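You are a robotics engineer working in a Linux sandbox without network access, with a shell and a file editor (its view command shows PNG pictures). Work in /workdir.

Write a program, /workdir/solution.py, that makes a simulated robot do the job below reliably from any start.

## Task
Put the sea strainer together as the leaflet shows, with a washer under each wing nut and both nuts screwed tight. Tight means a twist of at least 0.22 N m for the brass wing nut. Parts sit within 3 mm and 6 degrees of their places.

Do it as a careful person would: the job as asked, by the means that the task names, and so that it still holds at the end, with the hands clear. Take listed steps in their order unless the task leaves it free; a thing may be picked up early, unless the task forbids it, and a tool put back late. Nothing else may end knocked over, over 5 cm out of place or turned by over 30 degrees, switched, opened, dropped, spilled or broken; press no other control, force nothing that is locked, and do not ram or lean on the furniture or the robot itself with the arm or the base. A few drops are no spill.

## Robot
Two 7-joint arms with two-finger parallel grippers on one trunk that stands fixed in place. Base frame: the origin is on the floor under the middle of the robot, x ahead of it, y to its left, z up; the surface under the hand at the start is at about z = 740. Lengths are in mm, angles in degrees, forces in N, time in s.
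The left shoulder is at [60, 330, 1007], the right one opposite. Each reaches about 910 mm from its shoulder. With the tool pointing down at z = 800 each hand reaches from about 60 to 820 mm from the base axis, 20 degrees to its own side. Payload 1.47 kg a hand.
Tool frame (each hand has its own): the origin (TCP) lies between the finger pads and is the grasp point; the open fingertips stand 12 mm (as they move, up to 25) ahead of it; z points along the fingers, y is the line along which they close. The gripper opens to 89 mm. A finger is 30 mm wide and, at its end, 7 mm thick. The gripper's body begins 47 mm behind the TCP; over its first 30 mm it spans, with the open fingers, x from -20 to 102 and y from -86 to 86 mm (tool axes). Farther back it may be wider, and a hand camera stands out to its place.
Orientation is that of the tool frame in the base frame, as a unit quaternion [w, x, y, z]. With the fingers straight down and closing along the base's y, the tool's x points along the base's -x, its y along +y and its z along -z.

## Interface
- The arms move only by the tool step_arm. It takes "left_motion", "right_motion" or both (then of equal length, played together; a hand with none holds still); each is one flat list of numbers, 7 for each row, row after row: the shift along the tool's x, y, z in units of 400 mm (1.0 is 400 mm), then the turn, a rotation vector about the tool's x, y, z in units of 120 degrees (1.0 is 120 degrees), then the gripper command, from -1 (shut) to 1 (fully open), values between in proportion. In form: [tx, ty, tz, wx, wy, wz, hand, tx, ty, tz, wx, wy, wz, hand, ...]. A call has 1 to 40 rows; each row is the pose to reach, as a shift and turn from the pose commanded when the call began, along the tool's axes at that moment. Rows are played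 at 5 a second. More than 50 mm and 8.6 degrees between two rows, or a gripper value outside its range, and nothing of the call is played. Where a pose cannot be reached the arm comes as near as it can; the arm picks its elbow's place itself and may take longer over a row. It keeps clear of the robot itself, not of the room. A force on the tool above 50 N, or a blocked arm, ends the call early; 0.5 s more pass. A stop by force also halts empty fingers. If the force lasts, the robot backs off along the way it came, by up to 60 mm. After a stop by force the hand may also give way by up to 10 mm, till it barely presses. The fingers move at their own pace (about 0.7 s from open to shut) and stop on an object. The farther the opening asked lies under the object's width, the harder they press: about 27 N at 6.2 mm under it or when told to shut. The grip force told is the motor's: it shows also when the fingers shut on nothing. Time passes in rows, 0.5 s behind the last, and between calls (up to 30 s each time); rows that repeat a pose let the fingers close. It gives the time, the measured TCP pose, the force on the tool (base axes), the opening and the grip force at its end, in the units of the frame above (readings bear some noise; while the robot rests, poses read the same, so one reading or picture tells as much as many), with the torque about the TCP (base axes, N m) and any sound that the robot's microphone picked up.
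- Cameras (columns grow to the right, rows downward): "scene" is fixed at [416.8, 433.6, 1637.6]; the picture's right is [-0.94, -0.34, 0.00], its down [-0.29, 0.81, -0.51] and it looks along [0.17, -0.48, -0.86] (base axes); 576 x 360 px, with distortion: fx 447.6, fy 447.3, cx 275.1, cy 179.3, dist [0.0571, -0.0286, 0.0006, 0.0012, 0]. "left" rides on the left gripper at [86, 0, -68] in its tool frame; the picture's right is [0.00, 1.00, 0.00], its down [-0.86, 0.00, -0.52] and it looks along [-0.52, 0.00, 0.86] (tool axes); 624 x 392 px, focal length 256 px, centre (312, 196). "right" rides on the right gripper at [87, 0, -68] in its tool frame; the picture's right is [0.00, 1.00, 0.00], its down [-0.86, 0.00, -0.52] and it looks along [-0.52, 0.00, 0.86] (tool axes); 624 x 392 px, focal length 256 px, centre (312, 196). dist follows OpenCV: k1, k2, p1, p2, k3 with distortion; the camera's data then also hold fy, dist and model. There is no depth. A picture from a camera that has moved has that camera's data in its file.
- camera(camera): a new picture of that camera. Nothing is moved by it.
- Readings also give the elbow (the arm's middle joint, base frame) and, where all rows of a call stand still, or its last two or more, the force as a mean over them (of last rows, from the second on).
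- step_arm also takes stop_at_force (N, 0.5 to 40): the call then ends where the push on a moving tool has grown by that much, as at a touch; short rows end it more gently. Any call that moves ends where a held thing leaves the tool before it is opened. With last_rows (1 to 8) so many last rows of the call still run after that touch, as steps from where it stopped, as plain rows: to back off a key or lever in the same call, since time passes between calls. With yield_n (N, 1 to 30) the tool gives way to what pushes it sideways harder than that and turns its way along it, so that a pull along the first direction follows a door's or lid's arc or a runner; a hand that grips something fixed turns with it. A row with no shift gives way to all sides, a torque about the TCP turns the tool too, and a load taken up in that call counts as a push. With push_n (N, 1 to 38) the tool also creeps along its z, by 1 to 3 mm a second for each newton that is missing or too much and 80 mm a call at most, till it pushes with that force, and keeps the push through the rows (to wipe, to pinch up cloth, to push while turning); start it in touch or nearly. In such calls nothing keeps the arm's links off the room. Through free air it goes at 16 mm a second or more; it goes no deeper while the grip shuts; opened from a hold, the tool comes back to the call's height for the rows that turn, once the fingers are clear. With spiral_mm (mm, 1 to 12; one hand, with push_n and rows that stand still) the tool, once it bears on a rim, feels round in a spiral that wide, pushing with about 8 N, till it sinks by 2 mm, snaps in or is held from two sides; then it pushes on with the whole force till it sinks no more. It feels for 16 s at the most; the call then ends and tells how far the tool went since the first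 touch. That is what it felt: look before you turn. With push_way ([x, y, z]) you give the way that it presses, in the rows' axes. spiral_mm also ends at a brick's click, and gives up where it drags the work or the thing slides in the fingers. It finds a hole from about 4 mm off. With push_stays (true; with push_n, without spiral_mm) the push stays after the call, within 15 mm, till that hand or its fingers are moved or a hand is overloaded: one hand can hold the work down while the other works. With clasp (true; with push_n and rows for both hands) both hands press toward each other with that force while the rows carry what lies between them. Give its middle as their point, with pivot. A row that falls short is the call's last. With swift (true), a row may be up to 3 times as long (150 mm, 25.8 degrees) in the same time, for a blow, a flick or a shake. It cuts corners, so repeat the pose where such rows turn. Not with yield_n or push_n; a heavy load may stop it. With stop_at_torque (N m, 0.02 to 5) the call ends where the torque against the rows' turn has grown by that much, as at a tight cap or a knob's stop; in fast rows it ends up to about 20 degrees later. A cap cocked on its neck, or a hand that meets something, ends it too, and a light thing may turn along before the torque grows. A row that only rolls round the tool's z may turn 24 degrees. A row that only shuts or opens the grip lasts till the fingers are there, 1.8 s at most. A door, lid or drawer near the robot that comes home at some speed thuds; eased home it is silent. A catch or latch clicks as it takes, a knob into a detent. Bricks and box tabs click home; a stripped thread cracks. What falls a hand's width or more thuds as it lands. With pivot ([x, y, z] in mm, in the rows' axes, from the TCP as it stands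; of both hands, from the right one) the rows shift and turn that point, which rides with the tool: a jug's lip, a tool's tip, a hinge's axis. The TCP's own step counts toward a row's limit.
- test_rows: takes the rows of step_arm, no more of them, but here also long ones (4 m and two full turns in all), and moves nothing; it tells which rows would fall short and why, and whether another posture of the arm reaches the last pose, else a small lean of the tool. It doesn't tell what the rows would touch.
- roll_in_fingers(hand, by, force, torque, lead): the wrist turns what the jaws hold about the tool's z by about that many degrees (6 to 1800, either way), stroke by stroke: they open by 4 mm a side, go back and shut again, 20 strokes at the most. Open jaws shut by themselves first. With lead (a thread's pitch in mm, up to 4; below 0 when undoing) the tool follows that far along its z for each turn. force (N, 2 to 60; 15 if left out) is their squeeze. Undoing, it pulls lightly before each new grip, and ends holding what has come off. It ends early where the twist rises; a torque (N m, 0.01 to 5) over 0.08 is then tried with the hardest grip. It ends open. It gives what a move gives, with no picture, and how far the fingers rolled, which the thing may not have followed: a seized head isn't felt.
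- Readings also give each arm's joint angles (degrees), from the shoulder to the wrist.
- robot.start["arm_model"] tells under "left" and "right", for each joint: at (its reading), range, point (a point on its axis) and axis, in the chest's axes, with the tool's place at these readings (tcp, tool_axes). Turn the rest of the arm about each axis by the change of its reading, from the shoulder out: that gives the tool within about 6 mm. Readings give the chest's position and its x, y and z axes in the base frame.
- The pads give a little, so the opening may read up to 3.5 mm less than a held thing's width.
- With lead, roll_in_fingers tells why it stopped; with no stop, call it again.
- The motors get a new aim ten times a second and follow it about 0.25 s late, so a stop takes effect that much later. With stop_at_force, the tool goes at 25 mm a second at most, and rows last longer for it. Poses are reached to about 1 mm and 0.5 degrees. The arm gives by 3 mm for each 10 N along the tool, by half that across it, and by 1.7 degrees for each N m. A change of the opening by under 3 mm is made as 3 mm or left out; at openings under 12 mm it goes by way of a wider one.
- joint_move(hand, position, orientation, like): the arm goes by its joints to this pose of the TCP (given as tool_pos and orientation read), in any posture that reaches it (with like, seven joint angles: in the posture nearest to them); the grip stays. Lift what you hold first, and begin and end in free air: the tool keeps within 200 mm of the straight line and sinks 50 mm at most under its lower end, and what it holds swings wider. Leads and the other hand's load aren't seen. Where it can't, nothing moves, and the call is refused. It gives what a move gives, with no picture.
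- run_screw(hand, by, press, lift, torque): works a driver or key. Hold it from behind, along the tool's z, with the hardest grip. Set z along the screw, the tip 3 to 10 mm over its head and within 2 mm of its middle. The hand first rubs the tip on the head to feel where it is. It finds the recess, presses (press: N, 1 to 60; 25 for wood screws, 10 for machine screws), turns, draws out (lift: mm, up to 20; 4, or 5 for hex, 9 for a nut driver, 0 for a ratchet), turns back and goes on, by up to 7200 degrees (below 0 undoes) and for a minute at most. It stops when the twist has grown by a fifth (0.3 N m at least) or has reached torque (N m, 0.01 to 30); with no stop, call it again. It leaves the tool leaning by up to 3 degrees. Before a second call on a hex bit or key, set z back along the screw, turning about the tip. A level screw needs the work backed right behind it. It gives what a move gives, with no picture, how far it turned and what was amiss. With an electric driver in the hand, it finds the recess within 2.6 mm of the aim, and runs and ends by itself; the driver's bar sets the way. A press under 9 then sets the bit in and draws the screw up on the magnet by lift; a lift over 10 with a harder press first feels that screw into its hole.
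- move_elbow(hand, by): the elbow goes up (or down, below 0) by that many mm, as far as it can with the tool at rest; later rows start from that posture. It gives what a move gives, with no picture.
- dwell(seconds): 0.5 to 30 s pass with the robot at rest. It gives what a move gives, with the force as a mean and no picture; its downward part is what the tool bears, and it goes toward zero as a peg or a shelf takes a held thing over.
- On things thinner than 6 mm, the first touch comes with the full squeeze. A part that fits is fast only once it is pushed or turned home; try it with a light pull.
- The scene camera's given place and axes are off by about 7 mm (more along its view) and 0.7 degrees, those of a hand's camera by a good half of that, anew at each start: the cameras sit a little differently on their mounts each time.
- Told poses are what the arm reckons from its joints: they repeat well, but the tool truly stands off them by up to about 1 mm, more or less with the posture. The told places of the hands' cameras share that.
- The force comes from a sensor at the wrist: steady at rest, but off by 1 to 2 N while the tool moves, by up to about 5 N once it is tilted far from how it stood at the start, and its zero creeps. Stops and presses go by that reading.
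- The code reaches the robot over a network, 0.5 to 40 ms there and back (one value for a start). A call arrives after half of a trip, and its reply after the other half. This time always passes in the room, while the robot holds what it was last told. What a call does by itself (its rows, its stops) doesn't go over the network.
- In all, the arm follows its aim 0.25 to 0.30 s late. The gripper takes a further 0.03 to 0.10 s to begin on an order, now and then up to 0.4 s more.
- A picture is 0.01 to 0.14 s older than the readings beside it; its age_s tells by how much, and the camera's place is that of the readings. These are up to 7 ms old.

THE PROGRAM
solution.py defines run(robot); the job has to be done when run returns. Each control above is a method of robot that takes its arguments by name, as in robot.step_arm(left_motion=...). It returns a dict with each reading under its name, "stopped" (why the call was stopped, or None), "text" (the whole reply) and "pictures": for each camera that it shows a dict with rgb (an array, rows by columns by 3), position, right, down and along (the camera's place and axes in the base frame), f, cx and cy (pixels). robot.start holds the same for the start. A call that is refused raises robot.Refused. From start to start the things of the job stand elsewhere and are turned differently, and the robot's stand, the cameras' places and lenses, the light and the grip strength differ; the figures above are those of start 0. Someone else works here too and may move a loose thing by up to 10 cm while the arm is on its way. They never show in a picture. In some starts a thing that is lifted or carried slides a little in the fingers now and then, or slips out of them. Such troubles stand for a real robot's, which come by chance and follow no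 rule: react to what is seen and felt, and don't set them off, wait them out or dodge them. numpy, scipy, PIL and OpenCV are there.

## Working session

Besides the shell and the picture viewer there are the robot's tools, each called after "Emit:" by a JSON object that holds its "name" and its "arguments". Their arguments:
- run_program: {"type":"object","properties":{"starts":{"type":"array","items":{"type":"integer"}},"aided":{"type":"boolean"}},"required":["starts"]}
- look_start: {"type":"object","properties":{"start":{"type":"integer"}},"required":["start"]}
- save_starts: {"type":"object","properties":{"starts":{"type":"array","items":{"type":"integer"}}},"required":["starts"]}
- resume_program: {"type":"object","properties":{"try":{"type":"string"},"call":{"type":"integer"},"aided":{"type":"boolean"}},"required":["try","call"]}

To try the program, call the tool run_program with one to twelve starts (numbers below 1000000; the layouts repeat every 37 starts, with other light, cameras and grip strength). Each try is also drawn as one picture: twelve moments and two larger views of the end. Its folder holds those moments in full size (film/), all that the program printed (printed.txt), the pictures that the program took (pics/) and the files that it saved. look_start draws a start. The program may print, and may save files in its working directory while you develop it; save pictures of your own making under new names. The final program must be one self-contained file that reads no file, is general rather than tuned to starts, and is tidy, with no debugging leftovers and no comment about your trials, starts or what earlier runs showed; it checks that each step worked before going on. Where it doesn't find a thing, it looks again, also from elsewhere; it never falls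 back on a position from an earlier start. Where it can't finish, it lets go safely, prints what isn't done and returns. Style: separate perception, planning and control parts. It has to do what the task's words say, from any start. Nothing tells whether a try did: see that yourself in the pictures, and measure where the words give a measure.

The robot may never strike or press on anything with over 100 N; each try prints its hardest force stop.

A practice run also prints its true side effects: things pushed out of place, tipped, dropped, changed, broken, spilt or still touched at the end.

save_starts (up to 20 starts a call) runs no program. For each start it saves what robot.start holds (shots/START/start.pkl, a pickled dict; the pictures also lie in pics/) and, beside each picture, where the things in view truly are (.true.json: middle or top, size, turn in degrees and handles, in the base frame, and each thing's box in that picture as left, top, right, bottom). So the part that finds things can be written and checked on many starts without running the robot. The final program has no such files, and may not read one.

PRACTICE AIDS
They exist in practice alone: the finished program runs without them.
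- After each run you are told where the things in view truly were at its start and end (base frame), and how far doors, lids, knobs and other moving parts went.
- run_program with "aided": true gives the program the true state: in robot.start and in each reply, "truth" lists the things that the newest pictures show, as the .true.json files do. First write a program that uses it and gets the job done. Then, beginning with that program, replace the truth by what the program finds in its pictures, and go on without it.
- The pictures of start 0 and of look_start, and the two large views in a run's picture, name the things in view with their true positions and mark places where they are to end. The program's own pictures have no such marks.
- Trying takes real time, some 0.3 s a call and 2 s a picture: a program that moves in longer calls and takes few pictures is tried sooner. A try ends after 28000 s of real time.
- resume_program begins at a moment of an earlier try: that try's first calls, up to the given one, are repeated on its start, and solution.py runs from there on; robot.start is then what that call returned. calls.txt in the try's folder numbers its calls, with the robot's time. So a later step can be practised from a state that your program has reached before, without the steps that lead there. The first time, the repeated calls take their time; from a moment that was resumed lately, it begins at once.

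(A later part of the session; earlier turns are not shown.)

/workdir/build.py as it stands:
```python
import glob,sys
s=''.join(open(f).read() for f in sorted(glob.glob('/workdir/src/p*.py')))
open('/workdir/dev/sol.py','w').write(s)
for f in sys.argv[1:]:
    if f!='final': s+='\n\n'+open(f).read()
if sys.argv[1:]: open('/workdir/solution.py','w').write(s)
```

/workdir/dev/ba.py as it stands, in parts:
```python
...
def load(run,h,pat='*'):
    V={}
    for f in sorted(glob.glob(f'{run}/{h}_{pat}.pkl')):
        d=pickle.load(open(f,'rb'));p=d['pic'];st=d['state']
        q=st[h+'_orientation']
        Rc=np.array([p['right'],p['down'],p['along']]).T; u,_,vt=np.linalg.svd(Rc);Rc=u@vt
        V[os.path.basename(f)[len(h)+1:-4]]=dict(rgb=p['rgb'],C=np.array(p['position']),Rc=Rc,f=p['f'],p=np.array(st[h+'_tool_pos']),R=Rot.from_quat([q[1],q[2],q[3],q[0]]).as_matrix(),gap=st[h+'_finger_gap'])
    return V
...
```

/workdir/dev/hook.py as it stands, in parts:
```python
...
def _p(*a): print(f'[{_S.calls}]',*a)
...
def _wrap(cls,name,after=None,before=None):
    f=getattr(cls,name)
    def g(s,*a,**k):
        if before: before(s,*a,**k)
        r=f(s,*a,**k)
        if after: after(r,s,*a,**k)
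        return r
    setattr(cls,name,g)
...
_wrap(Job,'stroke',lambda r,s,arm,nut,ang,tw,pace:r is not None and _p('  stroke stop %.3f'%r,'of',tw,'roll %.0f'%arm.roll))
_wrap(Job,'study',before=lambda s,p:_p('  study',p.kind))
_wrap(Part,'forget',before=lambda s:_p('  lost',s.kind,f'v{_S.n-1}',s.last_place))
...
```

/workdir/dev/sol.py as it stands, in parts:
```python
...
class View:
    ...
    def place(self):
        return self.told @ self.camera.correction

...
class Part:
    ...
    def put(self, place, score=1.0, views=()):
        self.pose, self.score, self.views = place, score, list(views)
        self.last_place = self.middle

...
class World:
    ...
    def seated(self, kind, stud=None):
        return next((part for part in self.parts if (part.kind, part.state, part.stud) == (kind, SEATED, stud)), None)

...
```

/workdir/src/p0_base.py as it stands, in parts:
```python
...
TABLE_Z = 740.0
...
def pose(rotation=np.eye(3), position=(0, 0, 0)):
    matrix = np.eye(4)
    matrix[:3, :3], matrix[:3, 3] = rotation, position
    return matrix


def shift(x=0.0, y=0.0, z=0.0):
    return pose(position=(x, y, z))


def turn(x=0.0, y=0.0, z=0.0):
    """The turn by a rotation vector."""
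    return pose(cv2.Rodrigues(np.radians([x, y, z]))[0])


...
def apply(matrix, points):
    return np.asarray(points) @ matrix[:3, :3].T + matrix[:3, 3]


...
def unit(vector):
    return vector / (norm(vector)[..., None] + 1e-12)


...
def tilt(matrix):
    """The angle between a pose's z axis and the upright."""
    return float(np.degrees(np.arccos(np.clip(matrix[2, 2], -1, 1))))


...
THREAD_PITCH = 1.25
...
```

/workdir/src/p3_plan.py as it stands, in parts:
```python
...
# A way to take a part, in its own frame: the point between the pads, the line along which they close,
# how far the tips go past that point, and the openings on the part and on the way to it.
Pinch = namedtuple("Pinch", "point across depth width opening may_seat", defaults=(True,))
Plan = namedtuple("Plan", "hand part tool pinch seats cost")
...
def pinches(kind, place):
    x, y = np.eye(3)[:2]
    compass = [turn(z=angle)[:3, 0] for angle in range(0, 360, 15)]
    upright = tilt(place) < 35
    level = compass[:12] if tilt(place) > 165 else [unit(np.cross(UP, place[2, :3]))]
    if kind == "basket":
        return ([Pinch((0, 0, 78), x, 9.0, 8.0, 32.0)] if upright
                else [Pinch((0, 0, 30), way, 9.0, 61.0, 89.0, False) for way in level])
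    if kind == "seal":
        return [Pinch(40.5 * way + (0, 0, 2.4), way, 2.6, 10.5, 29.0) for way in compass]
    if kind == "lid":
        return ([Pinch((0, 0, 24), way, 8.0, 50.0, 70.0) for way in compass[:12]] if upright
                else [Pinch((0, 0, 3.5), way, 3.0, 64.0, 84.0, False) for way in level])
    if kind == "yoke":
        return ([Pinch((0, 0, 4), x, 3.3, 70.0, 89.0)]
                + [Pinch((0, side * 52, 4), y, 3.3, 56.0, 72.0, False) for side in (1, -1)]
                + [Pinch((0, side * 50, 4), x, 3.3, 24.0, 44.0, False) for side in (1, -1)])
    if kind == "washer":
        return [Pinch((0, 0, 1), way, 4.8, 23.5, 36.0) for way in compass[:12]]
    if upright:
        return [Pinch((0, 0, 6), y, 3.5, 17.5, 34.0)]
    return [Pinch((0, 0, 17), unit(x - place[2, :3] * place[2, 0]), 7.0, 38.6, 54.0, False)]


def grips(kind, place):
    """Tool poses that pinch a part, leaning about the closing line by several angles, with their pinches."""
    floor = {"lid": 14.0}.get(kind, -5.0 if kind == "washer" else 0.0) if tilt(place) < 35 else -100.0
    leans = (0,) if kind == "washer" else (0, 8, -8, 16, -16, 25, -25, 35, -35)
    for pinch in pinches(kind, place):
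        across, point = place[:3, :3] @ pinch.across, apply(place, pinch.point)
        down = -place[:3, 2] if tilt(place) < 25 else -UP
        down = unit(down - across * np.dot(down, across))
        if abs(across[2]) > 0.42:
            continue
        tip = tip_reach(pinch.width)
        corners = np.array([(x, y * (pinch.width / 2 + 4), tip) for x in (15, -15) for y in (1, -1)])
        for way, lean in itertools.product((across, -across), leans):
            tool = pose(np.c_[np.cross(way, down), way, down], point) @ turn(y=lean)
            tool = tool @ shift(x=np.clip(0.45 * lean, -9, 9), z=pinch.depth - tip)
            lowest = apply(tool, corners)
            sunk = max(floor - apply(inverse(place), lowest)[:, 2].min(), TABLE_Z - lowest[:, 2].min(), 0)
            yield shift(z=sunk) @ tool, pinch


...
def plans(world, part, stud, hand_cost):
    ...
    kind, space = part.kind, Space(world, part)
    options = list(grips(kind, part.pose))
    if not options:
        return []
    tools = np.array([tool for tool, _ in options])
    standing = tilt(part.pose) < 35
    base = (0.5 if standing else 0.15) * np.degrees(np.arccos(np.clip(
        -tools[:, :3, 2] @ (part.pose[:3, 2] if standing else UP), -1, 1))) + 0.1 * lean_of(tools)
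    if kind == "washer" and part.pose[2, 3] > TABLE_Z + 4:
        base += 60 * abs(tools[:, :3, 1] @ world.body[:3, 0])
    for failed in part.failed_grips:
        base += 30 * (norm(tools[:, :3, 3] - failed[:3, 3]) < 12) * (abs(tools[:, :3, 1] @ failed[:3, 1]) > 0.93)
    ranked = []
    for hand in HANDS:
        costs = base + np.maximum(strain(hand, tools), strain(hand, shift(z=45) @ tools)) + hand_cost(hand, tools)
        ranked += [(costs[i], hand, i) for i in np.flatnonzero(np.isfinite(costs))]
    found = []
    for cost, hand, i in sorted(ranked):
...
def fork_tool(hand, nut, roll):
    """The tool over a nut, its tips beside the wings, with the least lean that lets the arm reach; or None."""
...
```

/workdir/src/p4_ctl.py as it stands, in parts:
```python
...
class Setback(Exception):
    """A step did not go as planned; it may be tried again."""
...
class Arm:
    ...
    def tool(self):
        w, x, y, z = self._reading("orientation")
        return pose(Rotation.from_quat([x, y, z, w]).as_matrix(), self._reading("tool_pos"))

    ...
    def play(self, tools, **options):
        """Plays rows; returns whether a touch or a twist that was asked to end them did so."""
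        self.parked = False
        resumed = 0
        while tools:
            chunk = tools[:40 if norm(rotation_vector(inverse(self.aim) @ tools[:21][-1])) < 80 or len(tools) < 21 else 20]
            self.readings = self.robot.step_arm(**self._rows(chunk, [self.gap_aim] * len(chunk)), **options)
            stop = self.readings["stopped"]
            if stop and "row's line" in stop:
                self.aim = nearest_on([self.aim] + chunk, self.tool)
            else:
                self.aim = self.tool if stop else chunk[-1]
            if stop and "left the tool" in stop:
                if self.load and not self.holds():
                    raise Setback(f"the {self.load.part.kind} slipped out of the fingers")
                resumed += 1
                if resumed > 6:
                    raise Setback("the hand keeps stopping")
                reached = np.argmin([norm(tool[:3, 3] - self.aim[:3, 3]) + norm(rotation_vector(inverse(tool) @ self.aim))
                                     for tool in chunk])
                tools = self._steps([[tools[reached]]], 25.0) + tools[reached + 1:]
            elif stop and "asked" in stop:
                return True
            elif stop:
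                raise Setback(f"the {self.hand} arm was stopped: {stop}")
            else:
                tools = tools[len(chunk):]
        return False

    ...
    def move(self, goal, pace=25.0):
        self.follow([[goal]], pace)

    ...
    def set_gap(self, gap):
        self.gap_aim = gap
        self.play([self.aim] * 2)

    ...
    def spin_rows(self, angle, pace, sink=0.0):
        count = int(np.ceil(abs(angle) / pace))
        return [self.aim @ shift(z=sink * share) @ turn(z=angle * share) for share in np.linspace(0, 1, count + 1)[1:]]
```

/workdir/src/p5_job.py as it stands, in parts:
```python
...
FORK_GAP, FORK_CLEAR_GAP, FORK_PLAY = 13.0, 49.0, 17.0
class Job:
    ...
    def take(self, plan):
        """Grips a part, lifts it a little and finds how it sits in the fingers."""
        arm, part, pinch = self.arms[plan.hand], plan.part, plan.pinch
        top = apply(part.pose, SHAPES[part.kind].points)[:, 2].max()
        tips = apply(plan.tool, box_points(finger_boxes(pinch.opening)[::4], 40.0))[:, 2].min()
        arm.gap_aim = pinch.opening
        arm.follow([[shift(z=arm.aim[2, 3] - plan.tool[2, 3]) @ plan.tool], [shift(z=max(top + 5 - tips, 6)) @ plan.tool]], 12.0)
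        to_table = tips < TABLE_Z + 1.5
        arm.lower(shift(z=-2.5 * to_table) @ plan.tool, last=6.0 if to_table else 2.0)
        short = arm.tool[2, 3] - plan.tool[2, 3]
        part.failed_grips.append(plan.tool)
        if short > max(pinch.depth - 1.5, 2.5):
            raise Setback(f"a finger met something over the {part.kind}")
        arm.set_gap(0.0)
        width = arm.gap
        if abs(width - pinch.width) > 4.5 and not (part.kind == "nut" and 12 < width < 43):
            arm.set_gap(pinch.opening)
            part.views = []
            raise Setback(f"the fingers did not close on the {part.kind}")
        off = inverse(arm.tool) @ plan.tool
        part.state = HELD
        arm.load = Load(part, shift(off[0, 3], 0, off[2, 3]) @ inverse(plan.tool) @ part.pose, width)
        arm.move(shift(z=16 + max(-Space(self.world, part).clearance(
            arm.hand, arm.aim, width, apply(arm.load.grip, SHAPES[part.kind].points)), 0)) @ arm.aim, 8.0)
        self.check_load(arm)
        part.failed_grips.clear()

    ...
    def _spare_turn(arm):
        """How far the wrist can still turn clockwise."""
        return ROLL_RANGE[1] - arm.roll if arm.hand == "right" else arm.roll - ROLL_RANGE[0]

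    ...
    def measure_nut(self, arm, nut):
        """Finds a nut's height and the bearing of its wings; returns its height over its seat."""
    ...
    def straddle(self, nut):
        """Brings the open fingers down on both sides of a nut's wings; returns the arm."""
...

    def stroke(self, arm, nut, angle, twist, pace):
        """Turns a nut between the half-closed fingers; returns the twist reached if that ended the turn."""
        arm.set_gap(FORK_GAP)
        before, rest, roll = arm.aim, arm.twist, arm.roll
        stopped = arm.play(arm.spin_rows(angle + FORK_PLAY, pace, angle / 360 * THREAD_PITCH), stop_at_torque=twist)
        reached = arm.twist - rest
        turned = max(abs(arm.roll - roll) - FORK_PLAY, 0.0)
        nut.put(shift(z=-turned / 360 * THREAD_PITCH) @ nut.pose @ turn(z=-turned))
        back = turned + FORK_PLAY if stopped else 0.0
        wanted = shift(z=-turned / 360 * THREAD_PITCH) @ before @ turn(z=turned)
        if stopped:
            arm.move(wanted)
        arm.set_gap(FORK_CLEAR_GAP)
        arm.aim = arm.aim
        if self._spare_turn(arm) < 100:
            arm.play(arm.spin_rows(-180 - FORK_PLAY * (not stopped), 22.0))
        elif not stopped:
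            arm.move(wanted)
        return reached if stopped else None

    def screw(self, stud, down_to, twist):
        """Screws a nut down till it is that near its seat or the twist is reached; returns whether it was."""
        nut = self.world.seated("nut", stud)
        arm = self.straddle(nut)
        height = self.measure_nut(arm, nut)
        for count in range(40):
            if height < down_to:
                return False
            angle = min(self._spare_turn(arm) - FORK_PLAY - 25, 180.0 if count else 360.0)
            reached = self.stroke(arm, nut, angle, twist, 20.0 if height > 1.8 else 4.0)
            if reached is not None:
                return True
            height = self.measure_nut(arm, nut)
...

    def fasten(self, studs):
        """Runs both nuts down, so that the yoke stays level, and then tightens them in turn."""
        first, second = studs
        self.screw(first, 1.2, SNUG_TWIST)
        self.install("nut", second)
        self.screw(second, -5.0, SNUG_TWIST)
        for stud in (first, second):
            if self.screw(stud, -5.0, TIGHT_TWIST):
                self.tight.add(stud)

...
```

```bash
cd /workdir; python - <<'E'
def sub(p,a,b,n=1):
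    s=open(p).read();assert s.count(a)>=1,(p,a);open(p,'w').write(s.replace(a,b))
sub('src/p4_ctl.py','''elif stop and "asked" in stop:''','''elif stop and ("asked" in stop or "spiral_mm" in options and "limit" not in stop):''')
# pinches with slack
sub('src/p3_plan.py','''# how far the tips go past that point, and the openings on the part and on the way to it.
Pinch = namedtuple("Pinch", "point across depth width opening may_seat", defaults=(True,))''','''# how far the tips go past that point and by how much they may stay short of that, and the openings on
# the part and on the way to it.
Pinch = namedtuple("Pinch", "point across depth slack width opening may_seat", defaults=(True,))''')
s=open('src/p3_plan.py').read()
a=s.index('    if kind == "basket":\n        return ([Pinch');b=s.index('def grips(')
s=s[:a]+'''    if kind == "basket":
        return ([Pinch((0, 0, 78), x, 9.0, 6.0, 8.0, 32.0)] if upright
                else [Pinch((0, 0, 30), way, 9.0, 6.0, 61.0, 89.0, False) for way in level])
    if kind == "seal":
        return [Pinch(40.5 * way + (0, 0, 1.8), way, 2.4, 2.2, 10.5, 29.0) for way in compass]
    if kind == "lid":
        return ([Pinch((0, 0, 24), way, 8.0, 6.0, 50.0, 70.0) for way in compass[:12]] if upright
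                else [Pinch((0, 0, 3.5), way, 3.0, 2.5, 64.0, 84.0, False) for way in level])
    if kind == "yoke":
        return ([Pinch((0, 0, 4), x, 3.3, 3.3, 70.0, 89.0)]
                + [Pinch((0, side * 52, 4), y, 3.3, 3.3, 56.0, 72.0, False) for side in (1, -1)]
                + [Pinch((0, side * 50, 4), x, 3.3, 3.3, 24.0, 44.0, False) for side in (1, -1)])
    if kind == "washer":
        return [Pinch((0, 0, 1), way, 4.8, 3.0, 23.5, 36.0) for way in compass[:12]]
    if upright:
        return [Pinch((0, 0, 6), y, 3.5, 2.5, 17.5, 34.0)]
    return [Pinch((0, 0, 17), unit(x - place[2, :3] * place[2, 0]), 7.0, 5.0, 38.6, 54.0, False)]


'''+s[b:]
s=s.replace('''    floor = {"lid": 14.0}.get(kind, -5.0 if kind == "washer" else 0.0) if tilt(place) < 35 else -100.0
''','''    floor = {"lid": 14.0, "washer": -5.0, "seal": -0.7}.get(kind, 0.0) if tilt(place) < 35 else -100.0
''')
s=s.replace('''    if kind == "washer" and part.pose[2, 3] > TABLE_Z + 4:
''','''    if kind == "seal":
        heights = np.array([apply(part.pose, pinch.point)[2] for _, pinch in options])
        base += 12 * (heights.max() - heights)
    if kind == "washer" and part.pose[2, 3] > TABLE_Z + 4:
''')
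open('src/p3_plan.py','w').write(s)
sub('src/p5_job.py','if short > max(pinch.depth - 1.5, 2.5):','if short > pinch.slack:')
s=open('src/p5_job.py').read()
a=s.index('    def stroke(');b=s.index('    def fasten(')
s=s[:a]+'''    def stroke(self, arm, nut, angle, twist, pace):
        """Turns a nut between the half-closed fingers; returns the twist reached if that ended the turn."""
        arm.set_gap(FORK_GAP)
        start, rest, roll = arm.aim, arm.twist, arm.roll
        stopped = arm.play(arm.spin_rows(angle + FORK_PLAY, pace, angle / 360 * THREAD_PITCH), stop_at_torque=twist)
        reached = arm.twist - rest
        turned = max(abs(arm.roll - roll) - FORK_PLAY, 0.0)
        sunk = shift(z=-turned / 360 * THREAD_PITCH)
        nut.put(sunk @ nut.pose @ turn(z=-turned))
        arm.move(sunk @ start @ turn(z=turned))
        arm.set_gap(FORK_CLEAR_GAP)
        return reached if stopped else None

    def screw(self, stud, down_to, twist):
        """Screws a nut down till it is that near its seat or the twist is reached; returns whether it was."""
        nut = self.world.seated("nut", stud)
        arm = self.straddle(nut)
        height = self.measure_nut(arm, nut)
        for count in range(40):
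            if height < down_to:
                return False
            if self._spare_turn(arm) < 110:
                arm.play(arm.spin_rows(-180, 22.0))
            angle = min(self._spare_turn(arm) - FORK_PLAY - 10, 180.0)
            reached = self.stroke(arm, nut, angle, twist, 20.0 if height > 1.8 else 4.0)
            if reached is not None:
                return True
            height = self.measure_nut(arm, nut)
            arm.move(shift(z=fork_tool(arm.hand, nut.pose, 170.0)[2, 3] - arm.aim[2, 3]) @ arm.aim)
        raise Setback("a wing nut does not go down its stud")

'''+s[b:]
open('src/p5_job.py','w').write(s)
sub('dev/hook.py','''_wrap(Job,'study',''','''_wrap(Arm,'set_gap',lambda r,s,g:g==0 and _p('  closed',s.gap,s.squeeze,'z',s.tool[2,3],'F',s.force))
_wrap(Job,'study',''')
E
python build.py dev/hook.py; sed -n 190,198p runs/020_start7/calls.txt
```

```text
190 226.8 s step_arm
191 226.8 s camera
192 227.7 s step_arm
193 229.1 s step_arm
194 230.8 s step_arm
195 236.7 s step_arm
196 236.8 s test_rows
197 240.2 s step_arm
198 243.5 s step_arm
```

Emit:
{"name": "run_program", "arguments": {"starts": [7], "aided": true}}

```text
start 7: the program ran to its end; ended at 964 s after 822 calls; force stops 0; side effects: none; picture: runs/021_start7/film.png
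truly, at the start (base frame, mm): strainer basket middle [414.0, -11.0, 783.0], turned -134.0 degrees; lid seal middle [590.0, 312.0, 749.0], turned -90.0 degrees; clear lid middle [499.0, 168.0, 758.0], turned -105.0 degrees; lid yoke middle [715.0, -203.0, 746.0], turned -85.0 degrees; steel washer middle [585.0, -142.0, 749.0], turned -90.0 degrees; steel washer middle [585.0, -198.0, 749.0], turned -90.0 degrees; brass wing nut middle [496.0, -149.0, 749.0], turned 44.0 degrees; brass wing nut middle [529.0, -314.0, 749.0], turned 129.0 degrees
truly, at the end (base frame, mm): brass wing nut middle [431.0, 92.0, 751.0], turned -160.0 degrees
766.1] hd20 ln0 gap 17.9 F [ 0.1 -0.2  0.4]
[758] take v149 left [431.9  91.5 765.7] hd20 ln1 seats c0 sc0.94 [431.6  91.4 748.6] tl1 | err[ 0.6 -0.6 -2.4] tl0 dyaw0.2
[761]   closed 17.9 27.8 z 765.6 F [ 0.4 -0.3  2.1]
[763]   held v150 0.95/0.8 slid [-0.7 -0.  -0.3] [-0.1 -4.1  0.1] [431.1  91.5 766.6] tl3 | err[ 0.1 -0.5 -2.4] tl0 dyaw-0.0
[764]     left hand would fall short: row 9, 10, 11, 12, 13 (row 9: joint 6 at its end (1 is at the shoulder); short by 16.0 mm and 14.0 degrees; another posture of the arm reaches the last pose)
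[767]   let_go [432.6  92.2 766.1] hd20 ln4 gap 17.9 F [ 0.  -0.3  0.6]
[775] take v152 left [430.7  91.1 765.9] hd20 ln2 seats c0 sc0.91 [431.2  91.1 748.7] tl2 | err[ 0.2 -0.9 -2.3] tl0 dyaw-0.3
[778]   closed 17.9 27.3 z 765.6 F [0.  0.  1.7]
[780]   held v153 0.97/0.8 slid [-0.1 -0.1  0.1] [ 0.  -0.5  0.1] [431.3  90.8 767. ] tl3 | err[ 0.3 -0.2 -2. ] tl1 dyaw-0.4
[781]     left hand would fall short: row 9, 10, 11, 12, 13, 14 (row 9: joint 6 at its end (1 is at the shoulder); short by 6.0 mm and 4.0 degrees; another posture of the arm reaches the last pose)
[784]   let_go [431.2  91.8 765.9] hd20 ln0 gap 17.9 F [ 0.2 -0.2  0.7]
[792] take v155 left [430.5  91.5 766.7] hd20 ln3 seats c0 sc0.92 [431.2  91.9 749.7] tl3 | err[ 0.2 -0.1 -1.3] tl0 dyaw0.3
[795]   closed 17.9 27.5 z 765.9 F [-0.2  0.1  4.4]
[797]   held v156 0.95/0.8 slid [ 0.6 -0.   0.5] [0.  0.3 0.3] [430.5  92.1 766.3] tl2 | err[-0.5  0.1 -1.7] tl0 dyaw-0.1
[798]     left hand would fall short: row 9, 10, 11, 12, 13, 14 (row 9: joint 6 at its end (1 is at the shoulder); short by 6.0 mm and 4.0 degrees; another posture of the arm reaches the last pose)
[801]   let_go [431.8  91.8 766.3] hd20 ln0 gap 17.9 F [ 0.3 -0.4  0.5]
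[809] take v158 left [431.3  91.7 765.9] hd20 ln1 seats c0 sc0.91 [431.6  91.9 748.9] tl1 | err[ 0.6 -0.1 -2.1] tl0 dyaw-0.3
[812]   closed 17.9 27.5 z 765.4 F [ 0.3 -1.3  2.7]
[814]   held v159 0.98/0.8 slid [-0.5 -0.   0. ] [ 0.2 -1.9 -0.2] [431.2  92.3 766.2] tl3 | err[ 0.2 -0.7 -1.8] tl0 dyaw-0.2
[815]     left hand would fall short: row 9, 10, 11, 12, 13, 14 (row 9: joint 6 at its end (1 is at the shoulder); short by 6.0 mm and 4.0 degrees; another posture of the arm reaches the last pose)
[818]   let_go [431.3  91.9 765.7] hd20 ln2 gap 17.9 F [ 0.3 -0.1  0.3]
Stopped: the nut could not be put in its place.
Not done: the nut is not in its place; a wing nut is not tight; a wing nut is not tight.
[822] == end clock 963.7 real 738 cpu 57
```

```bash
cd /workdir; sed -n 10,130p runs/021_start7/printed.txt | cut -c1-230
```

```text
[28] == install ('basket',) clock 31.8 real 35 cpu 15
[34] take v11 right [413.8  -9.9 833.6] hd-135 ln1 seats c0 sc0.78 [414.4  -9.6 782.2] tl1 | err[ 0.4  1.4 -0.8] tl0 dyaw-0.8
[37]   closed 8.0 28.2 z 832.9 F [ 0.1 -0.3  0. ]
[39]   held v12 0.70/0.7 slid [-2.5  0.4  0.7] [-0.7 -1.   0.1] [413.2 -10.8 798. ] tl1 | err[-0.8 -0.8 -1. ] tl0 dyaw0.2
[42]   held v13 0.87/0.7 slid [ 3.5 -0.7 -1. ] [0.4 2.6 0.1] [568.9  12.6 909.5] tl3 | err[-0.1  0.6 -0.5] tl1 dyaw-0.1
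[44]   held v14 0.86/0.7 slid [-0.3 -0.5  0. ] [ 0.3 -0.1 -0.4] [569.8  11.4 909.5] tl1 | err[-0.2  0.4 -0.5] tl2 dyaw0.2
[47]   insert True [570.7  12.4 847.1] hd-90 ln1 off [0.4 0.  0.6] F [0.  0.  0.5] gap 8.0
[47]   let_go [571.1  12.4 847.7] hd-91 ln1 gap 8.0 F [0.  0.  0.5]
[51]   on_seat v15 0.80/0.7 [ 0.3  5.3 -0.1] [570.5  12.7 796.5] tl4 | err[-0.5  2.7 -0.5] tl0 dyaw1.2
[54]   on_seat v16 0.88/0.7 [ 0.7 -0.5 -0.2] [570.9  10.8 796.3] tl0 | err[-0.1  0.8 -0.7] tl0 dyaw1.6
[54] == install ('seal',) clock 79.2 real 67 cpu 18
[62] take v18 left [615.9 285.  775.6] hd-135 ln8 seats c1 sc0.91 [589.6 310.9 747.4] tl8 | err[-0.4 -1.1 -1.6] tl8
[65]   closed 10.2 27.5 z 775.7 F [-0.4  0.1  0.5]
[67]   held v19 0.94/0.7 slid [-1.9 -1.1 -0.3] [ 0.7 -0.4  2.2] [587.7 309.8 764.6] tl8 | err[-0.3 -0.2 -1.4] tl7
[70]   held v20 0.91/0.7 slid [-0.6  0.1  0.2] [-0.1  0.1 -0.3] [568.2   9.1 870.5] tl0 | err[-0.8  0.1 -1.5] tl0
[73]   insert True [582.2 -30.2 848.4] hd-163 ln1 off [-1.9 -1.5  1.2] F [ 0.  -0.3  0.6] gap 10.2
[73]   let_go [580.3 -31.7 849.6] hd-163 ln1 gap 10.2 F [ 0.  -0.3  0.6]
[77]   on_seat v21 0.91/0.8 [-0.9 -2.   1.7] [568.5   7.3 823.3] tl2 | err[-0.5 -0.7 -0.7] tl2
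[81]   on_seat v22 0.91/0.9 [-1.3 -2.   1.6] [568.5   7.4 823.4] tl2 | err[-0.5 -0.6 -0.6] tl2
Trying again: the seal does not sit in its place.
[87] take v24 left [607.1  16.5 847.3] hd104 ln2 seats c4 sc0.88 [568.4   7.2 823.3] tl2 | err[-0.6 -0.8 -0.7] tl2
[90]   closed 10.2 27.9 z 848.0 F [-3.4  0.7  1.6]
[92]   held v25 0.91/0.8 slid [ 0.1  0.5 -2.9] [-2.7  1.7 -3.1] [565.5   7.  845.7] tl1 | err[-0.5  0.  -1.3] tl2
[95]   held v26 0.92/0.8 slid [ 0.3  0.3 -0.4] [-0.1  0.  -0.2] [567.2   8.7 868.7] tl0 | err[-0.8 -0.3 -1.3] tl1
[98]   insert True [609.2  16.2 848.3] hd102 ln3 off [-1.9 -1.5  1.7] F [-0.1 -0.1  0.8] gap 10.9
[98]   let_go [607.3  14.7 850. ] hd102 ln3 gap 10.9 F [-0.1 -0.1  0.8]
[102]   on_seat v27 0.90/0.8 [-0.7 -0.9 -0.2] [569.    8.5 821.3] tl0 | err[-1.  -0.5 -0.7] tl0
[105]   on_seat v28 0.89/0.8 [-0.3 -0.9  0. ] [569.1   8.3 821.6] tl1 | err[-0.9 -0.7 -0.4] tl0
[105] == install ('lid',) clock 136.7 real 111 cpu 21
[111] take v30 left [498.7 168.2 779.1] hd-120 ln0 seats c0 sc0.96 [498.9 168.1 757.6] tl0 | err[-0.1  0.1 -0.4] tl0
[114]   closed 48.3 27.3 z 778.9 F [-0.4  0.   0.3]
[116]   held v31 0.98/0.8 slid [ 0.5 -0.4  0.5] [ 0.3  0.6 -1.6] [499.  168.5 773.1] tl0 | err[-0.  -0.5 -0.9] tl0
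[119]   held v32 0.93/0.8 slid [ 0.1 -0.   2.6] [-0.2  1.  -0.6] [568.4   9.2 881.2] tl1 | err[-0.6 -0.8 -0.8] tl0
[122]   insert True [568.9   8.7 858.6] hd-137 ln2 off [-0.8 -0.3  0.7] F [0.2 0.  0.4] gap 48.3
[122]   let_go [568.1   8.4 859.3] hd-137 ln1 gap 48.3 F [0.2 0.  0.4]
[126]   on_seat v33 0.97/1.0 [-0.6 -0.2  0.5] [568.9   9.  834.9] tl0 | err[-0.1  0.  -0.1] tl0
[126] == install ('yoke',) clock 161.1 real 133 cpu 22
[134] take v35 right [ 716.4 -202.4  760.9] hd94 ln3 seats c5 sc0.80 [ 715.5 -202.5  745.2] tl3 | err[ 0.5  0.5 -0.8] tl3 dyaw-0.5
[137]   closed 70.1 28.0 z 761.7 F [1.3 0.6 1.2]
[139]   held v36 0.96/0.9 slid [-0.6 -0.5 -0.4] [ 0.1 -0.3  0. ] [ 716.3 -202.1  761.2] tl3 | err[ 0.3  0.9 -0.8] tl3 dyaw-0.7
[142]   held v37 0.99/0.9 slid [-0.2  0.2  0.3] [ 0.  -0.1 -0.1] [570.5  10.2 870. ] tl0 | err[ 0.5  1.2 -1. ] tl0 dyaw-0.2
[145]   insert True [570.4   9.8 851.7] hd90 ln0 off [0.3 0.  2.5] F [-0.4  0.  -1.7] gap 70.1
[145]   let_go [570.7   9.8 854.2] hd90 ln1 gap 70.1 F [-0.4  0.  -1.7]
[149]   on_seat v38 0.96/0.7 [ 0.6  0.1 -1.1] [571.2  10.6 834.3] tl0 | err[ 0.2  1.6 -0.7] tl0 dyaw0.2
[149] == install ('washer', 1) clock 191.4 real 157 cpu 24
[155] take v40 right [ 584.3 -142.1  769. ] hd180 ln2 seats c0 sc0.93 [ 584.8 -141.6  748.3] tl2 | err[-0.2  0.4 -0.7] tl0
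[158]   closed 24.0 27.9 z 769.6 F [-0.1  0.3  0. ]
[160]   held v41 0.98/0.9 slid [-0.5 -0.6  0.2] [ 0.1 -2.  -0.2] [ 584.3 -140.7  763.9] tl1 | err[-0.7  1.3 -1.1] tl2
[163]   held v42 0.87/0.9 slid [-0.9 -0.1  0.3] [0.3 3.  0.6] [570.2  77.7 866.7] tl3 | err[-0.8 -1.3 -1.3] tl0
[165]   held v43 0.87/0.9 slid [-0.3  0.2  0.3] [ 0.  -0.6 -1.1] [571.3  78.3 867.7] tl1 | err[-0.7 -1.7 -1.3] tl3
[169]     the right tool went since the first touch: [-0.7, -2.4, -16.2] / STOP stopped in row 5 (right hand): it sank and bears again, or is held from two sides; the commanded pose is now the measured one
[169]   insert True [570.2  81.4 868.9] hd-91 ln1 off [-0.  -1.9 -5. ] F [0.4 0.2 1. ] gap 24.0
[169]   let_go [570.2  79.5 863.9] hd-91 ln1 gap 24.0 F [0.4 0.2 1. ]
[173]   on_seat v44 0.95/0.8 [ 0.1 -0.1  0.3] [570.   78.4 840.2] tl3 | err[-0.   0.4  0.2] tl0
[173] == install ('washer', -1) clock 220.9 real 189 cpu 27
[179] take v46 right [ 583.6 -196.2  769.2] hd-180 ln4 seats c1 sc0.82 [ 584.9 -196.7  748.6] tl4 | err[-0.1  1.3 -0.4] tl0
[182]   closed 24.0 28.0 z 769.9 F [0.2 0.6 1.3]
[184]   held v47 0.94/0.9 slid [-0.1 -0.7  0.3] [ 0.3 -3.3 -0.9] [ 584.5 -196.1  763.2] tl1 | err[-0.5  0.9 -0.8] tl0
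[187]   held v48 0.91/0.9 slid [-0.8  0.2  0.2] [0.2 2.2 0.1] [569.2 -58.4 867.7] tl3 | err[-0.8 -1.4 -1.3] tl1
[191]     the right tool went since the first touch: [-0.4, -0.9, -16.2] / STOP stopped in row 5 (right hand): it sank and bears again, or is held from two sides; the commanded pose is now the measured one
[191]   insert True [570.3 -57.  869. ] hd-91 ln1 off [-0.1 -0.9 -4.9] F [ 0.2 -0.4  1. ] gap 24.0
[191]   let_go [570.2 -57.9 864.1] hd-91 ln2 gap 24.0 F [ 0.2 -0.4  1. ]
[195]   on_seat v49 0.96/0.8 [ 0.6 -0.3 -0.4] [570.1 -57.9 839.7] tl3 | err[ 0.1  0.1 -0.3] tl0
[195] == install ('nut', 1) clock 247.4 real 213 cpu 28
[201] take v51 right [ 534.3 -309.2  768.5] hd-142 ln35 DETOUR c103 sc0.81 [ 527.5 -314.6  747.7] tl91 | err[-1.5 -0.6 -1.3] tl90 dyaw-0.6
[204]   closed 39.0 28.1 z 769.9 F [ 0.2  0.4 -0.3]
[206]   held v52 0.90/0.9 slid [-0.4 -1.1 -0.8] [-0.3  0.7  1.4] [ 527.2 -314.5  767.2] tl90 | err[-1.8 -0.5  0.2] tl90 dyaw-1.3
[209]   let_go [382.5  73.7 766.8] hd-120 ln55 gap 39.0 F [-0.1  0.1  0.2]
[217] take v54 right [393.3  92.1 766.8] hd-31 ln2 seats c3 sc0.82 [393.8  91.8 749.8] tl2 | err[ 0.8  0.8 -1.2] tl0 dyaw-0.8
[220]   closed 17.9 28.4 z 766.2 F [0.1 0.6 3.7]
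[222]   held v55 0.97/0.8 slid [-0.6 -0.1 -0.2] [-0.2  0.1  0.2] [394.7  90.8 767. ] tl2 | err[ 0.7 -0.2 -1. ] tl0 dyaw-0.7
[225]   held v56 0.93/0.8 slid [ 0.6  0.  -0.1] [ 0.2  0.9 -0. ] [569.7  78.4 877.6] tl1 | err[ 0.7  0.4 -0.4] tl2 dyaw0.1
[228]   insert True [569.2  79.3 874. ] hd-45 ln1 off [ 0.6 -0.9  0.8] F [ 0.7 -1.   0. ] gap 17.9
[229]   let_go [569.8  78.4 873.8] hd115 ln1 gap 17.9 F [ 2.3 -1.6  3.6]
[233]   on_seat v57 0.89/0.9 [0.4 0.2 6.5] [570.5  78.9 858.5] tl2 | err[ 0.5  0.9 -0.5] tl0 dyaw-1.0
[233] == screw (1, 1.2, 0.14) clock 297.3 real 255 cpu 30
[239]   on_seat v58 0.90/0.9 [0.2 0.1 4.8] [569.   77.  856.6] tl2 | err[-1.  -1.  -2.4] tl0 dyaw-0.6
[243]   on_seat v59 0.90/0.9 [0.1 0.2 5.5] [569.5  77.6 857.5] tl0 | err[-0.5 -0.4 -1.5] tl0 dyaw-1.5
[248]   on_seat v60 0.92/0.9 [ 0.3 -0.2  5. ] [569.8  77.3 857. ] tl1 | err[-0.2 -0.7 -1. ] tl0 dyaw-1.0
[255]   on_seat v61 0.88/0.9 [ 0.3 -0.1  4.3] [569.8  77.2 856.3] tl1 | err[-0.2 -0.8 -1.7] tl0 dyaw-0.1
[262]   on_seat v62 0.92/0.9 [-0.1 -0.4  4.1] [569.7  77.3 856.1] tl1 | err[-0.3 -0.7 -0.9] tl0 dyaw-0.2
[269]   on_seat v63 0.90/0.9 [ 0.3 -0.2  3.2] [569.8  77.1 855.2] tl1 | err[-0.2 -0.9 -0.8] tl0 dyaw0.1
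[276]   on_seat v64 0.90/0.9 [ 0.2 -0.1  2.5] [569.6  77.3 854.4] tl1 | err[-0.4 -0.7 -1.6] tl0 dyaw0.1
[283]   on_seat v65 0.90/0.9 [ 0.1 -0.   1.9] [569.7  77.2 853.8] tl0 | err[-0.3 -0.8 -1.2] tl0 dyaw-0.9
[290]   on_seat v66 0.91/0.9 [ 0.1 -0.2  1.5] [569.8  77.3 853.5] tl0 | err[-0.2 -0.7 -1.5] tl0 dyaw-0.9
[299]   on_seat v67 0.87/0.9 [0.  0.1 0.7] [569.8  77.4 852.7] tl1 | err[-0.2 -0.6 -1.3] tl0 dyaw-0.1
[300] == install ('nut', -1) clock 396.2 real 324 cpu 31
[308] take v69 right [ 498.9 -151.1  768.4] hd133 ln25 DETOUR c102 sc0.88 [ 495.2 -147.2  747.3] tl90 | err[-0.8  1.8 -1.7] tl90 dyaw-0.5
[311]   closed 39.0 27.9 z 768.3 F [-0.6 -0.6  2.4]
[313]   held v70 0.93/0.9 slid [-1.  -0.4 -0.4] [ 0.   0.1 -0.3] [ 494.6 -146.4  764.2] tl90 | err[-1.4  2.6 -0.8] tl90 dyaw-0.1
[315]     STOP stopped in row 8 (right hand): the held thing left the tool; the commanded pose is now the measured one
Trying again: the nut slipped out of the fingers.
[315]   lost nut v70 [460.6 -60.  774.5]
[326] take v73 right [509.9 -82.7 768.4] hd-147 ln25 DETOUR c201 sc0.89 [504.  -86.6 748.6] tl89 | err[-0.   1.4 -0.4] tl90 dyaw-0.3
[329]   closed 38.7 27.8 z 768.3 F [-0.1 -0.2 -0.4]
[331]   held v74 0.94/0.9 slid [-0.3 -0.1 -0. ] [ 0.2 -1.3 -1.2] [503.8 -85.9 764.4] tl90 | err[ 0.8  1.1 -0.6] tl90 dyaw0.3
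[333]     STOP stopped in row 9 (right hand): the held thing left the tool; the commanded pose is now the measured one
Trying again: the nut slipped out of the fingers.
[333]   lost nut v74 [440.9  74.3 772.5]
[346] take v77 left [434.5 -11.  768.5] hd52 ln35 DETOUR c133 sc0.90 [439.4  -4.7 746. ] tl120 | err[-0.6  0.3 -2. ] tl121 dyaw-0.7
[349]   closed 39.0 28.3 z 770.0 F [-0.4 -0.6 -0.3]
[351]   held v78 0.97/0.9 slid [-1.4  0.6 -0.4] [ 0.1 -1.4 -1.6] [440.   -4.4 765.9] tl121 | err[ 1.   0.6 -1.1] tl120 dyaw0.1
[354]   let_go [399.7 -89.1 766. ] hd120 ln58 gap 39.0 F [ 0.   0.1 -0.1]
[362] take v80 left [ 409.2 -107.5  766. ] hd31 ln2 seats c3 sc0.93 [ 409.8 -107.2  749.1] tl2 | err[-0.2 -0.2 -1.9] tl0 dyaw-0.6
[365]   closed 17.9 28.0 z 765.8 F [-0.7  0.   1.6]
[366]     STOP stopped in row 3 (left hand): the held thing left the tool; the commanded pose is now the measured one
Trying again: the nut slipped out of the fingers.
[366]   lost nut v80 [ 410.3 -108.2  767. ]
[368]     left hand would fall short: row 1 (row 1: joint 6 at its end (1 is at the shoulder); short by 7.0 mm and 0.0 degrees; another posture of the arm reaches the last pose)
[377] take v83 left [ 408.1 -108.4  766.7] hd31 ln3 seats c33 sc0.87 [ 409.  -107.9  749.7] tl3 | err[-1.  -0.9 -1.3] tl0 dyaw0.1
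[380]   closed 17.9 27.9 z 766.1 F [-1.1  0.9  4.3]
[382]   held v84 0.98/0.8 slid [-0.8  0.1  0.2] [-0.   1.5  0.3] [ 409.5 -107.1  766.8] tl2 | err[-0.5 -0.1 -2.2] tl0 dyaw-0.3
[383]     left hand would fall short: row 5, 6, 7, 8, 9, 10, 11, 12, 13, 14 (row 5: joint 6 at its end (1 is at the shoulder); short by 12.0 mm and 12.0 degrees; another posture of the arm reaches the last pose)
[384]     left hand would fall short: row 5 (row 5: the arm is stretched; short by 12.0 mm and 8.0 degrees; another posture of the arm reaches the last pose)
[385]     left hand would fall short: row 3 (row 3: the arm is stretched; short by 19.0 mm and 4.0 degrees; another posture of the arm reaches the last pose)
[386]     left hand would fall short: row 6, 7, 8 (row 6: the arm is stretched; short by 9.0 mm and 8.0 degrees; another posture of the arm reaches the last pose)
[387]     left hand would fall short: row 8, 9, 10, 11, 12, 13 (row 8: joint 6 at its end (1 is at the shoulder); short by 4.0 mm and 4.0 degrees; another posture of the arm reaches the last pose)
[388]     left hand would fall short: row 11, 12, 13, 14, 15, 16, 17, 18 (row 11: joint 6 at its end (1 is at the shoulder); short by 3.0 mm and 4.0 degrees; another posture of the arm reaches the last pose)
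[389]     left hand would fall short: row 8, 9, 10, 11, 12, 13 (row 8: joint 7 at its end (1 is at the shoulder); short by 2.0 mm and 3.0 degrees; another posture of the arm reaches the last pose)
[390]     left hand would fall short: row 9, 10, 11, 12, 13, 14, 15 (row 9: joint 7 at its end (1 is at the shoulder); short by 3.0 mm and 15.0 degrees; another posture of the arm reaches the last pose)
[393]   let_go [430.9  91.4 766.5] hd20 ln2 gap 17.9 F [-0.2 -0.1  0.3]
```

```bash
cd /workdir; python - <<'E'
import pickle,pprint,numpy as np
st=pickle.load(open('shots/7/start.pkl','rb'))
m=st['arm_model']
for h in ('left','right'):
    print(h);pprint.pprint(m[h],width=200)
print([k for k in m]);print([k for k in st])
E
sed -n 130,175p runs/021_start7/printed.txt | cut -c1-230
```

```text
left
{'at': [47.87, -18.93, -10.98, 110.96, -3.56, 87.66, -142.45],
 'axis': [[0.0, 0.0, -1.0], [0.7417, 0.6708, 0.0], [0.2176, -0.2406, -0.9459], [0.6072, 0.7921, -0.0618], [-0.7914, 0.6099, 0.041], [0.6104, 0.7921, 0.0003], [-0.0001, -0.0003, 1.0]],
 'point': [[60.0, 330.0, 0.0], [60.0, 330.0, 0.0], [-3.8, 400.5, 277.2], [36.4, 371.0, 293.9], [312.9, 164.0, 357.1], [312.9, 164.0, 357.1], [373.1, 117.6, 260.1]],
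 'range': [[-175.0, 175.0], [-116.0, 118.0], [-175.0, 175.0], [-3.0, 181.0], [-175.0, 175.0], [-95.0, 178.0], [-175.0, 175.0]],
 'slides': [False, False, False, False, False, False, False],
 'tcp': [373.1, 117.7, 110.3],
 'tool_axes': [[-1.0, 0.0013, -0.0001], [0.0013, 1.0, 0.0003], [0.0001, 0.0003, -1.0]]}
right
{'at': [83.8, -22.07, -49.67, 115.75, -16.92, 79.33, -140.44],
 'axis': [[0.0, 0.0, 1.0], [-0.9942, 0.108, 0.0], [-0.0406, -0.3735, 0.9267], [-0.5671, 0.7723, 0.2864], [0.7586, 0.6251, -0.1837], [-0.6359, 0.7718, 0.0004], [0.0009, 0.0013, -1.0]],
 'point': [[60.0, -330.0, 0.0], [60.0, -330.0, 0.0], [48.1, -439.4, 271.5], [91.3, -412.5, 284.3], [376.0, -207.1, 294.3], [376.0, -207.1, 294.3], [434.7, -158.7, 197.4]],
 'range': [[-175.0, 175.0], [-116.0, 118.0], [-175.0, 175.0], [-3.0, 181.0], [-175.0, 175.0], [-95.0, 178.0], [-175.0, 175.0]],
 'slides': [False, False, False, False, False, False, False],
 'tcp': [434.9, -158.5, 47.6],
 'tool_axes': [[-1.0, 0.0013, -0.0009], [0.0013, 1.0, 0.0013], [0.0009, 0.0013, -1.0]]}
['left', 'right']
['stopped', 'text', 'clock', 'left_tool_pos', 'left_orientation', 'left_force', 'left_torque', 'left_finger_gap', 'left_grip_force', 'left_joint angles', 'left_elbow', 'right_tool_pos', 'right_orientation', 'right_force', 'right_torque', 'right_finger_gap', 'right_grip_force', 'right_joint angles', 'right_elbow', 'chest position', 'chest axes', 'pictures', 'arm_model']
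[393]   let_go [430.9  91.4 766.5] hd20 ln2 gap 17.9 F [-0.2 -0.1  0.3]
[401] take v86 left [430.9  91.5 766.2] hd20 ln3 seats c0 sc0.92 [431.8  91.7 749.2] tl3 | err[-0.2 -0.3 -1.8] tl0 dyaw-0.1
[404]   closed 17.9 27.6 z 765.9 F [-0.5 -0.1  1.4]
[406]   held v87 0.98/0.8 slid [0.2 0.3 0.3] [ 0.1  1.  -0.2] [431.6  91.7 767.2] tl2 | err[ 0.6 -0.3 -1.8] tl0 dyaw0.0
[407]     left hand would fall short: row 9, 10, 11, 12, 13, 14 (row 9: joint 6 at its end (1 is at the shoulder); short by 5.0 mm and 3.0 degrees; another posture of the arm reaches the last pose)
[410]   let_go [432.6  92.  766.3] hd20 ln1 gap 17.9 F [-0.2 -0.2  0.5]
[418] take v89 left [431.1  91.6 766.3] hd20 ln4 seats c0 sc0.93 [432.1  91.9 749.1] tl4 | err[ 0.1 -0.1 -1.9] tl0 dyaw-0.3
[421]   closed 17.9 28.2 z 766.1 F [-0.3  0.4  1.7]
[423]   held v90 0.98/0.8 slid [-0.6  0.3  0. ] [-0.1  0.8 -0.3] [432.9  92.2 766.9] tl3 | err[-0.1  0.2 -2.1] tl0 dyaw0.1
[424]     left hand would fall short: row 9, 10, 11, 12, 13, 14 (row 9: joint 6, 7 at its end (1 is at the shoulder); short by 6.0 mm and 4.0 degrees; another posture of the arm reaches the last pose)
[427]   let_go [431.7  92.1 766.7] hd20 ln1 gap 17.9 F [-0.4 -0.3  0.3]
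[435] take v92 left [431.7  92.  765.9] hd20 ln2 seats c0 sc0.93 [432.3  92.2 748.3] tl2 | err[ 0.3  0.2 -2.7] tl0 dyaw-1.1
[438]   closed 17.9 28.0 z 766.0 F [ 0.3 -1.4  2.1]
[440]   held v93 0.98/0.8 slid [ 0.1  0.1 -0.3] [-0.  -0.6  0.2] [432.5  91.7 767.4] tl3 | err[ 0.5 -0.3 -2.6] tl0 dyaw-1.0
[441]     left hand would fall short: row 9, 10, 11, 12, 13, 14 (row 9: joint 6 at its end (1 is at the shoulder); short by 7.0 mm and 6.0 degrees; another posture of the arm reaches the last pose)
[444]   let_go [432.5  91.7 766.3] hd20 ln0 gap 17.9 F [-0.2 -0.2  0.9]
[452] take v95 left [431.6  91.2 766. ] hd20 ln2 seats c0 sc0.89 [432.3  91.2 748.5] tl2 | err[ 0.3 -0.8 -2.5] tl0 dyaw-0.3
[455]   closed 17.9 28.1 z 765.8 F [-0.2  0.1  1.5]
[457]   held v96 0.97/0.8 slid [-0.4  0.  -0. ] [-0.1 -0.4 -0. ] [432.7  91.2 766.5] tl3 | err[ 0.7  0.2 -2.5] tl0 dyaw-0.3
[458]     left hand would fall short: row 9, 10, 11, 12, 13, 14 (row 9: joint 6 at its end (1 is at the shoulder); short by 7.0 mm and 5.0 degrees; another posture of the arm reaches the last pose)
[461]   let_go [431.8  92.1 766.2] hd20 ln0 gap 17.9 F [-0.2 -0.3  0.7]
[469] take v98 left [430.4  92.  766.3] hd21 ln3 seats c0 sc0.91 [431.3  92.4 749.3] tl3 | err[ 0.3  0.4 -1.7] tl0 dyaw-0.3
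[472]   closed 17.9 27.6 z 765.9 F [-0.3 -0.4  1.3]
[474]   held v99 0.97/0.8 slid [0.  0.1 0.1] [0.1 0.6 0.3] [431.   92.1 766.9] tl2 | err[ 0.  -0.9 -2.1] tl0 dyaw-0.8
[475]     left hand would fall short: row 9, 10, 11, 12, 13, 14 (row 9: joint 6 at its end (1 is at the shoulder); short by 6.0 mm and 4.0 degrees; another posture of the arm reaches the last pose)
[478]   let_go [432.6  91.4 766.3] hd20 ln0 gap 17.9 F [-0.1 -0.7  0.3]
[486] take v101 left [431.9  91.5 765.6] hd20 ln1 seats c0 sc0.94 [432.2  91.6 748.1] tl1 | err[ 0.2 -0.4 -2.9] tl0 dyaw-0.1
[489]   closed 17.9 27.9 z 765.5 F [ 0.1 -1.   1.7]
[491]   held v102 0.97/0.8 slid [-1.1  0.2 -0.4] [-0.1 -1.9 -0.7] [432.4  91.1 767.1] tl3 | err[ 0.4  0.1 -2.9] tl0 dyaw0.4
[492]     left hand would fall short: row 9, 10, 11, 12, 13, 14 (row 9: joint 6 at its end (1 is at the shoulder); short by 7.0 mm and 6.0 degrees; another posture of the arm reaches the last pose)
[495]   let_go [432.6  92.1 765.8] hd20 ln2 gap 17.9 F [ 0.  -0.2  0.3]
[503] take v104 left [430.5  91.2 765.9] hd20 ln2 seats c0 sc0.94 [431.1  91.5 748.7] tl2 | err[ 0.1 -0.5 -2.3] tl0 dyaw-0.1
[506]   closed 17.9 27.7 z 765.8 F [ 0.4 -0.9  1.9]
[508]   held v105 0.96/0.8 slid [-0.8  0.2 -0.1] [ 0.  -0.2 -0. ] [431.4  91.4 766.7] tl2 | err[ 0.4 -0.6 -2.3] tl0 dyaw-0.1
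[509]     left hand would fall short: row 9, 10, 11, 12, 13, 14 (row 9: joint 6 at its end (1 is at the shoulder); short by 7.0 mm and 5.0 degrees; another posture of the arm reaches the last pose)
[512]   let_go [430.5  91.5 766.2] hd20 ln0 gap 17.9 F [ 0.1 -0.4  0.4]
[520] take v107 left [429.8  91.3 766.1] hd20 ln2 seats c0 sc0.93 [430.4  91.6 749.1] tl2 | err[-0.6 -0.4 -1.9] tl0 dyaw-0.0
[523]   closed 17.9 27.8 z 765.5 F [ 0.3 -0.8  1.8]
[525]   held v108 0.97/0.8 slid [-0.3  0.2  0. ] [ 0.3 -0.1 -0.2] [430.2  92.1 766.9] tl2 | err[ 0.2  0.1 -2.1] tl1 dyaw0.1
[526]     left hand would fall short: row 9, 10, 11, 12, 13, 14 (row 9: joint 6 at its end (1 is at the shoulder); short by 4.0 mm and 3.0 degrees; another posture of the arm reaches the last pose)
[529]   let_go [430.9  91.7 766. ] hd20 ln0 gap 17.9 F [ 0.1 -0.3  0.5]
[537] take v110 left [431.3  92.  766. ] hd20 ln1 seats c0 sc0.94 [431.6  92.1 749. ] tl1 | err[ 0.6  0.1 -2. ] tl0 dyaw-0.2
[540]   closed 17.9 28.1 z 765.5 F [-0.3  1.3  4.1]
[542]   held v111 0.94/0.8 slid [-0.4  0.  -0. ] [-0.1 -1.3  0.1] [431.1  91.8 767.6] tl2 | err[ 0.1 -0.2 -2.4] tl0 dyaw-0.0
[543]     left hand would fall short: row 9, 10, 11, 12, 13, 14 (row 9: joint 6 at its end (1 is at the shoulder); short by 7.0 mm and 6.0 degrees; another posture of the arm reaches the last pose)
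[546]   let_go [432.8  92.2 765.5] hd20 ln1 gap 17.9 F [ 0.2 -0.4  0.4]
```

```bash
cd /workdir; cp solution.py /tmp/sol_keep.py; cat > solution.py <<'E'
def run(robot):
    s=robot.start
    for k in s:
        if 'joint' in k or 'elbow' in k or 'tool_pos' in k or 'orient' in k: print(k,s[k])
E
```

```text
(no output)
```

Emit:
{"name": "resume_program", "arguments": {"try": "021_start7", "call": 381}}

```text
start 7: the program ran to its end; ended at 489 s after 0 calls; force stops 0; side effects: strainer nut is still touched; picture: runs/022_start7/film.png
truly, at the start (base frame, mm): strainer basket middle [414.0, -11.0, 783.0], turned -134.0 degrees; lid seal middle [590.0, 312.0, 749.0], turned -90.0 degrees; clear lid middle [499.0, 168.0, 758.0], turned -105.0 degrees; lid yoke middle [715.0, -203.0, 746.0], turned -85.0 degrees; steel washer middle [585.0, -142.0, 749.0], turned -90.0 degrees; steel washer middle [585.0, -198.0, 749.0], turned -90.0 degrees; brass wing nut middle [496.0, -149.0, 749.0], turned 44.0 degrees; brass wing nut middle [529.0, -314.0, 749.0], turned 129.0 degrees
truly, at the end (base frame, mm): strainer basket middle [571.0, 10.0, 797.0], turned -91.0 degrees; lid seal middle [570.0, 9.0, 822.0], turned -117.0 degrees; clear lid middle [570.0, 9.0, 835.0], turned -122.0 degrees; lid yoke middle [571.0, 9.0, 835.0], turned -90.0 degrees; steel washer middle [570.0, 78.0, 840.0], turned -1.0 degrees; steel washer middle [570.0, -58.0, 840.0], turned 0.0 degrees; brass wing nut middle [410.0, -107.0, 768.0], turned -149.0 degrees; brass wing nut middle [570.0, 78.0, 854.0], turned 14.0 degrees
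left_tool_pos [407.7, -108.3, 783.3]
left_orientation [0.028, -0.267, 0.963, 0.009]
left_joint angles [68.4, 69.9, -46.0, 49.9, -138.6, -72.5, 65.5]
left_elbow [201.1, 75.8, 1073.0]
right_tool_pos [299.9, -429.8, 1070.3]
right_orientation [0.003, 0.999, -0.041, -0.001]
right_joint angles [55.7, -69.2, -37.3, 131.9, -36.9, 108.7, 31.9]
right_elbow [-60.1, -562.1, 1150.1]
left joints allow a turn about the tool's z of [250.0, -120.0]
```

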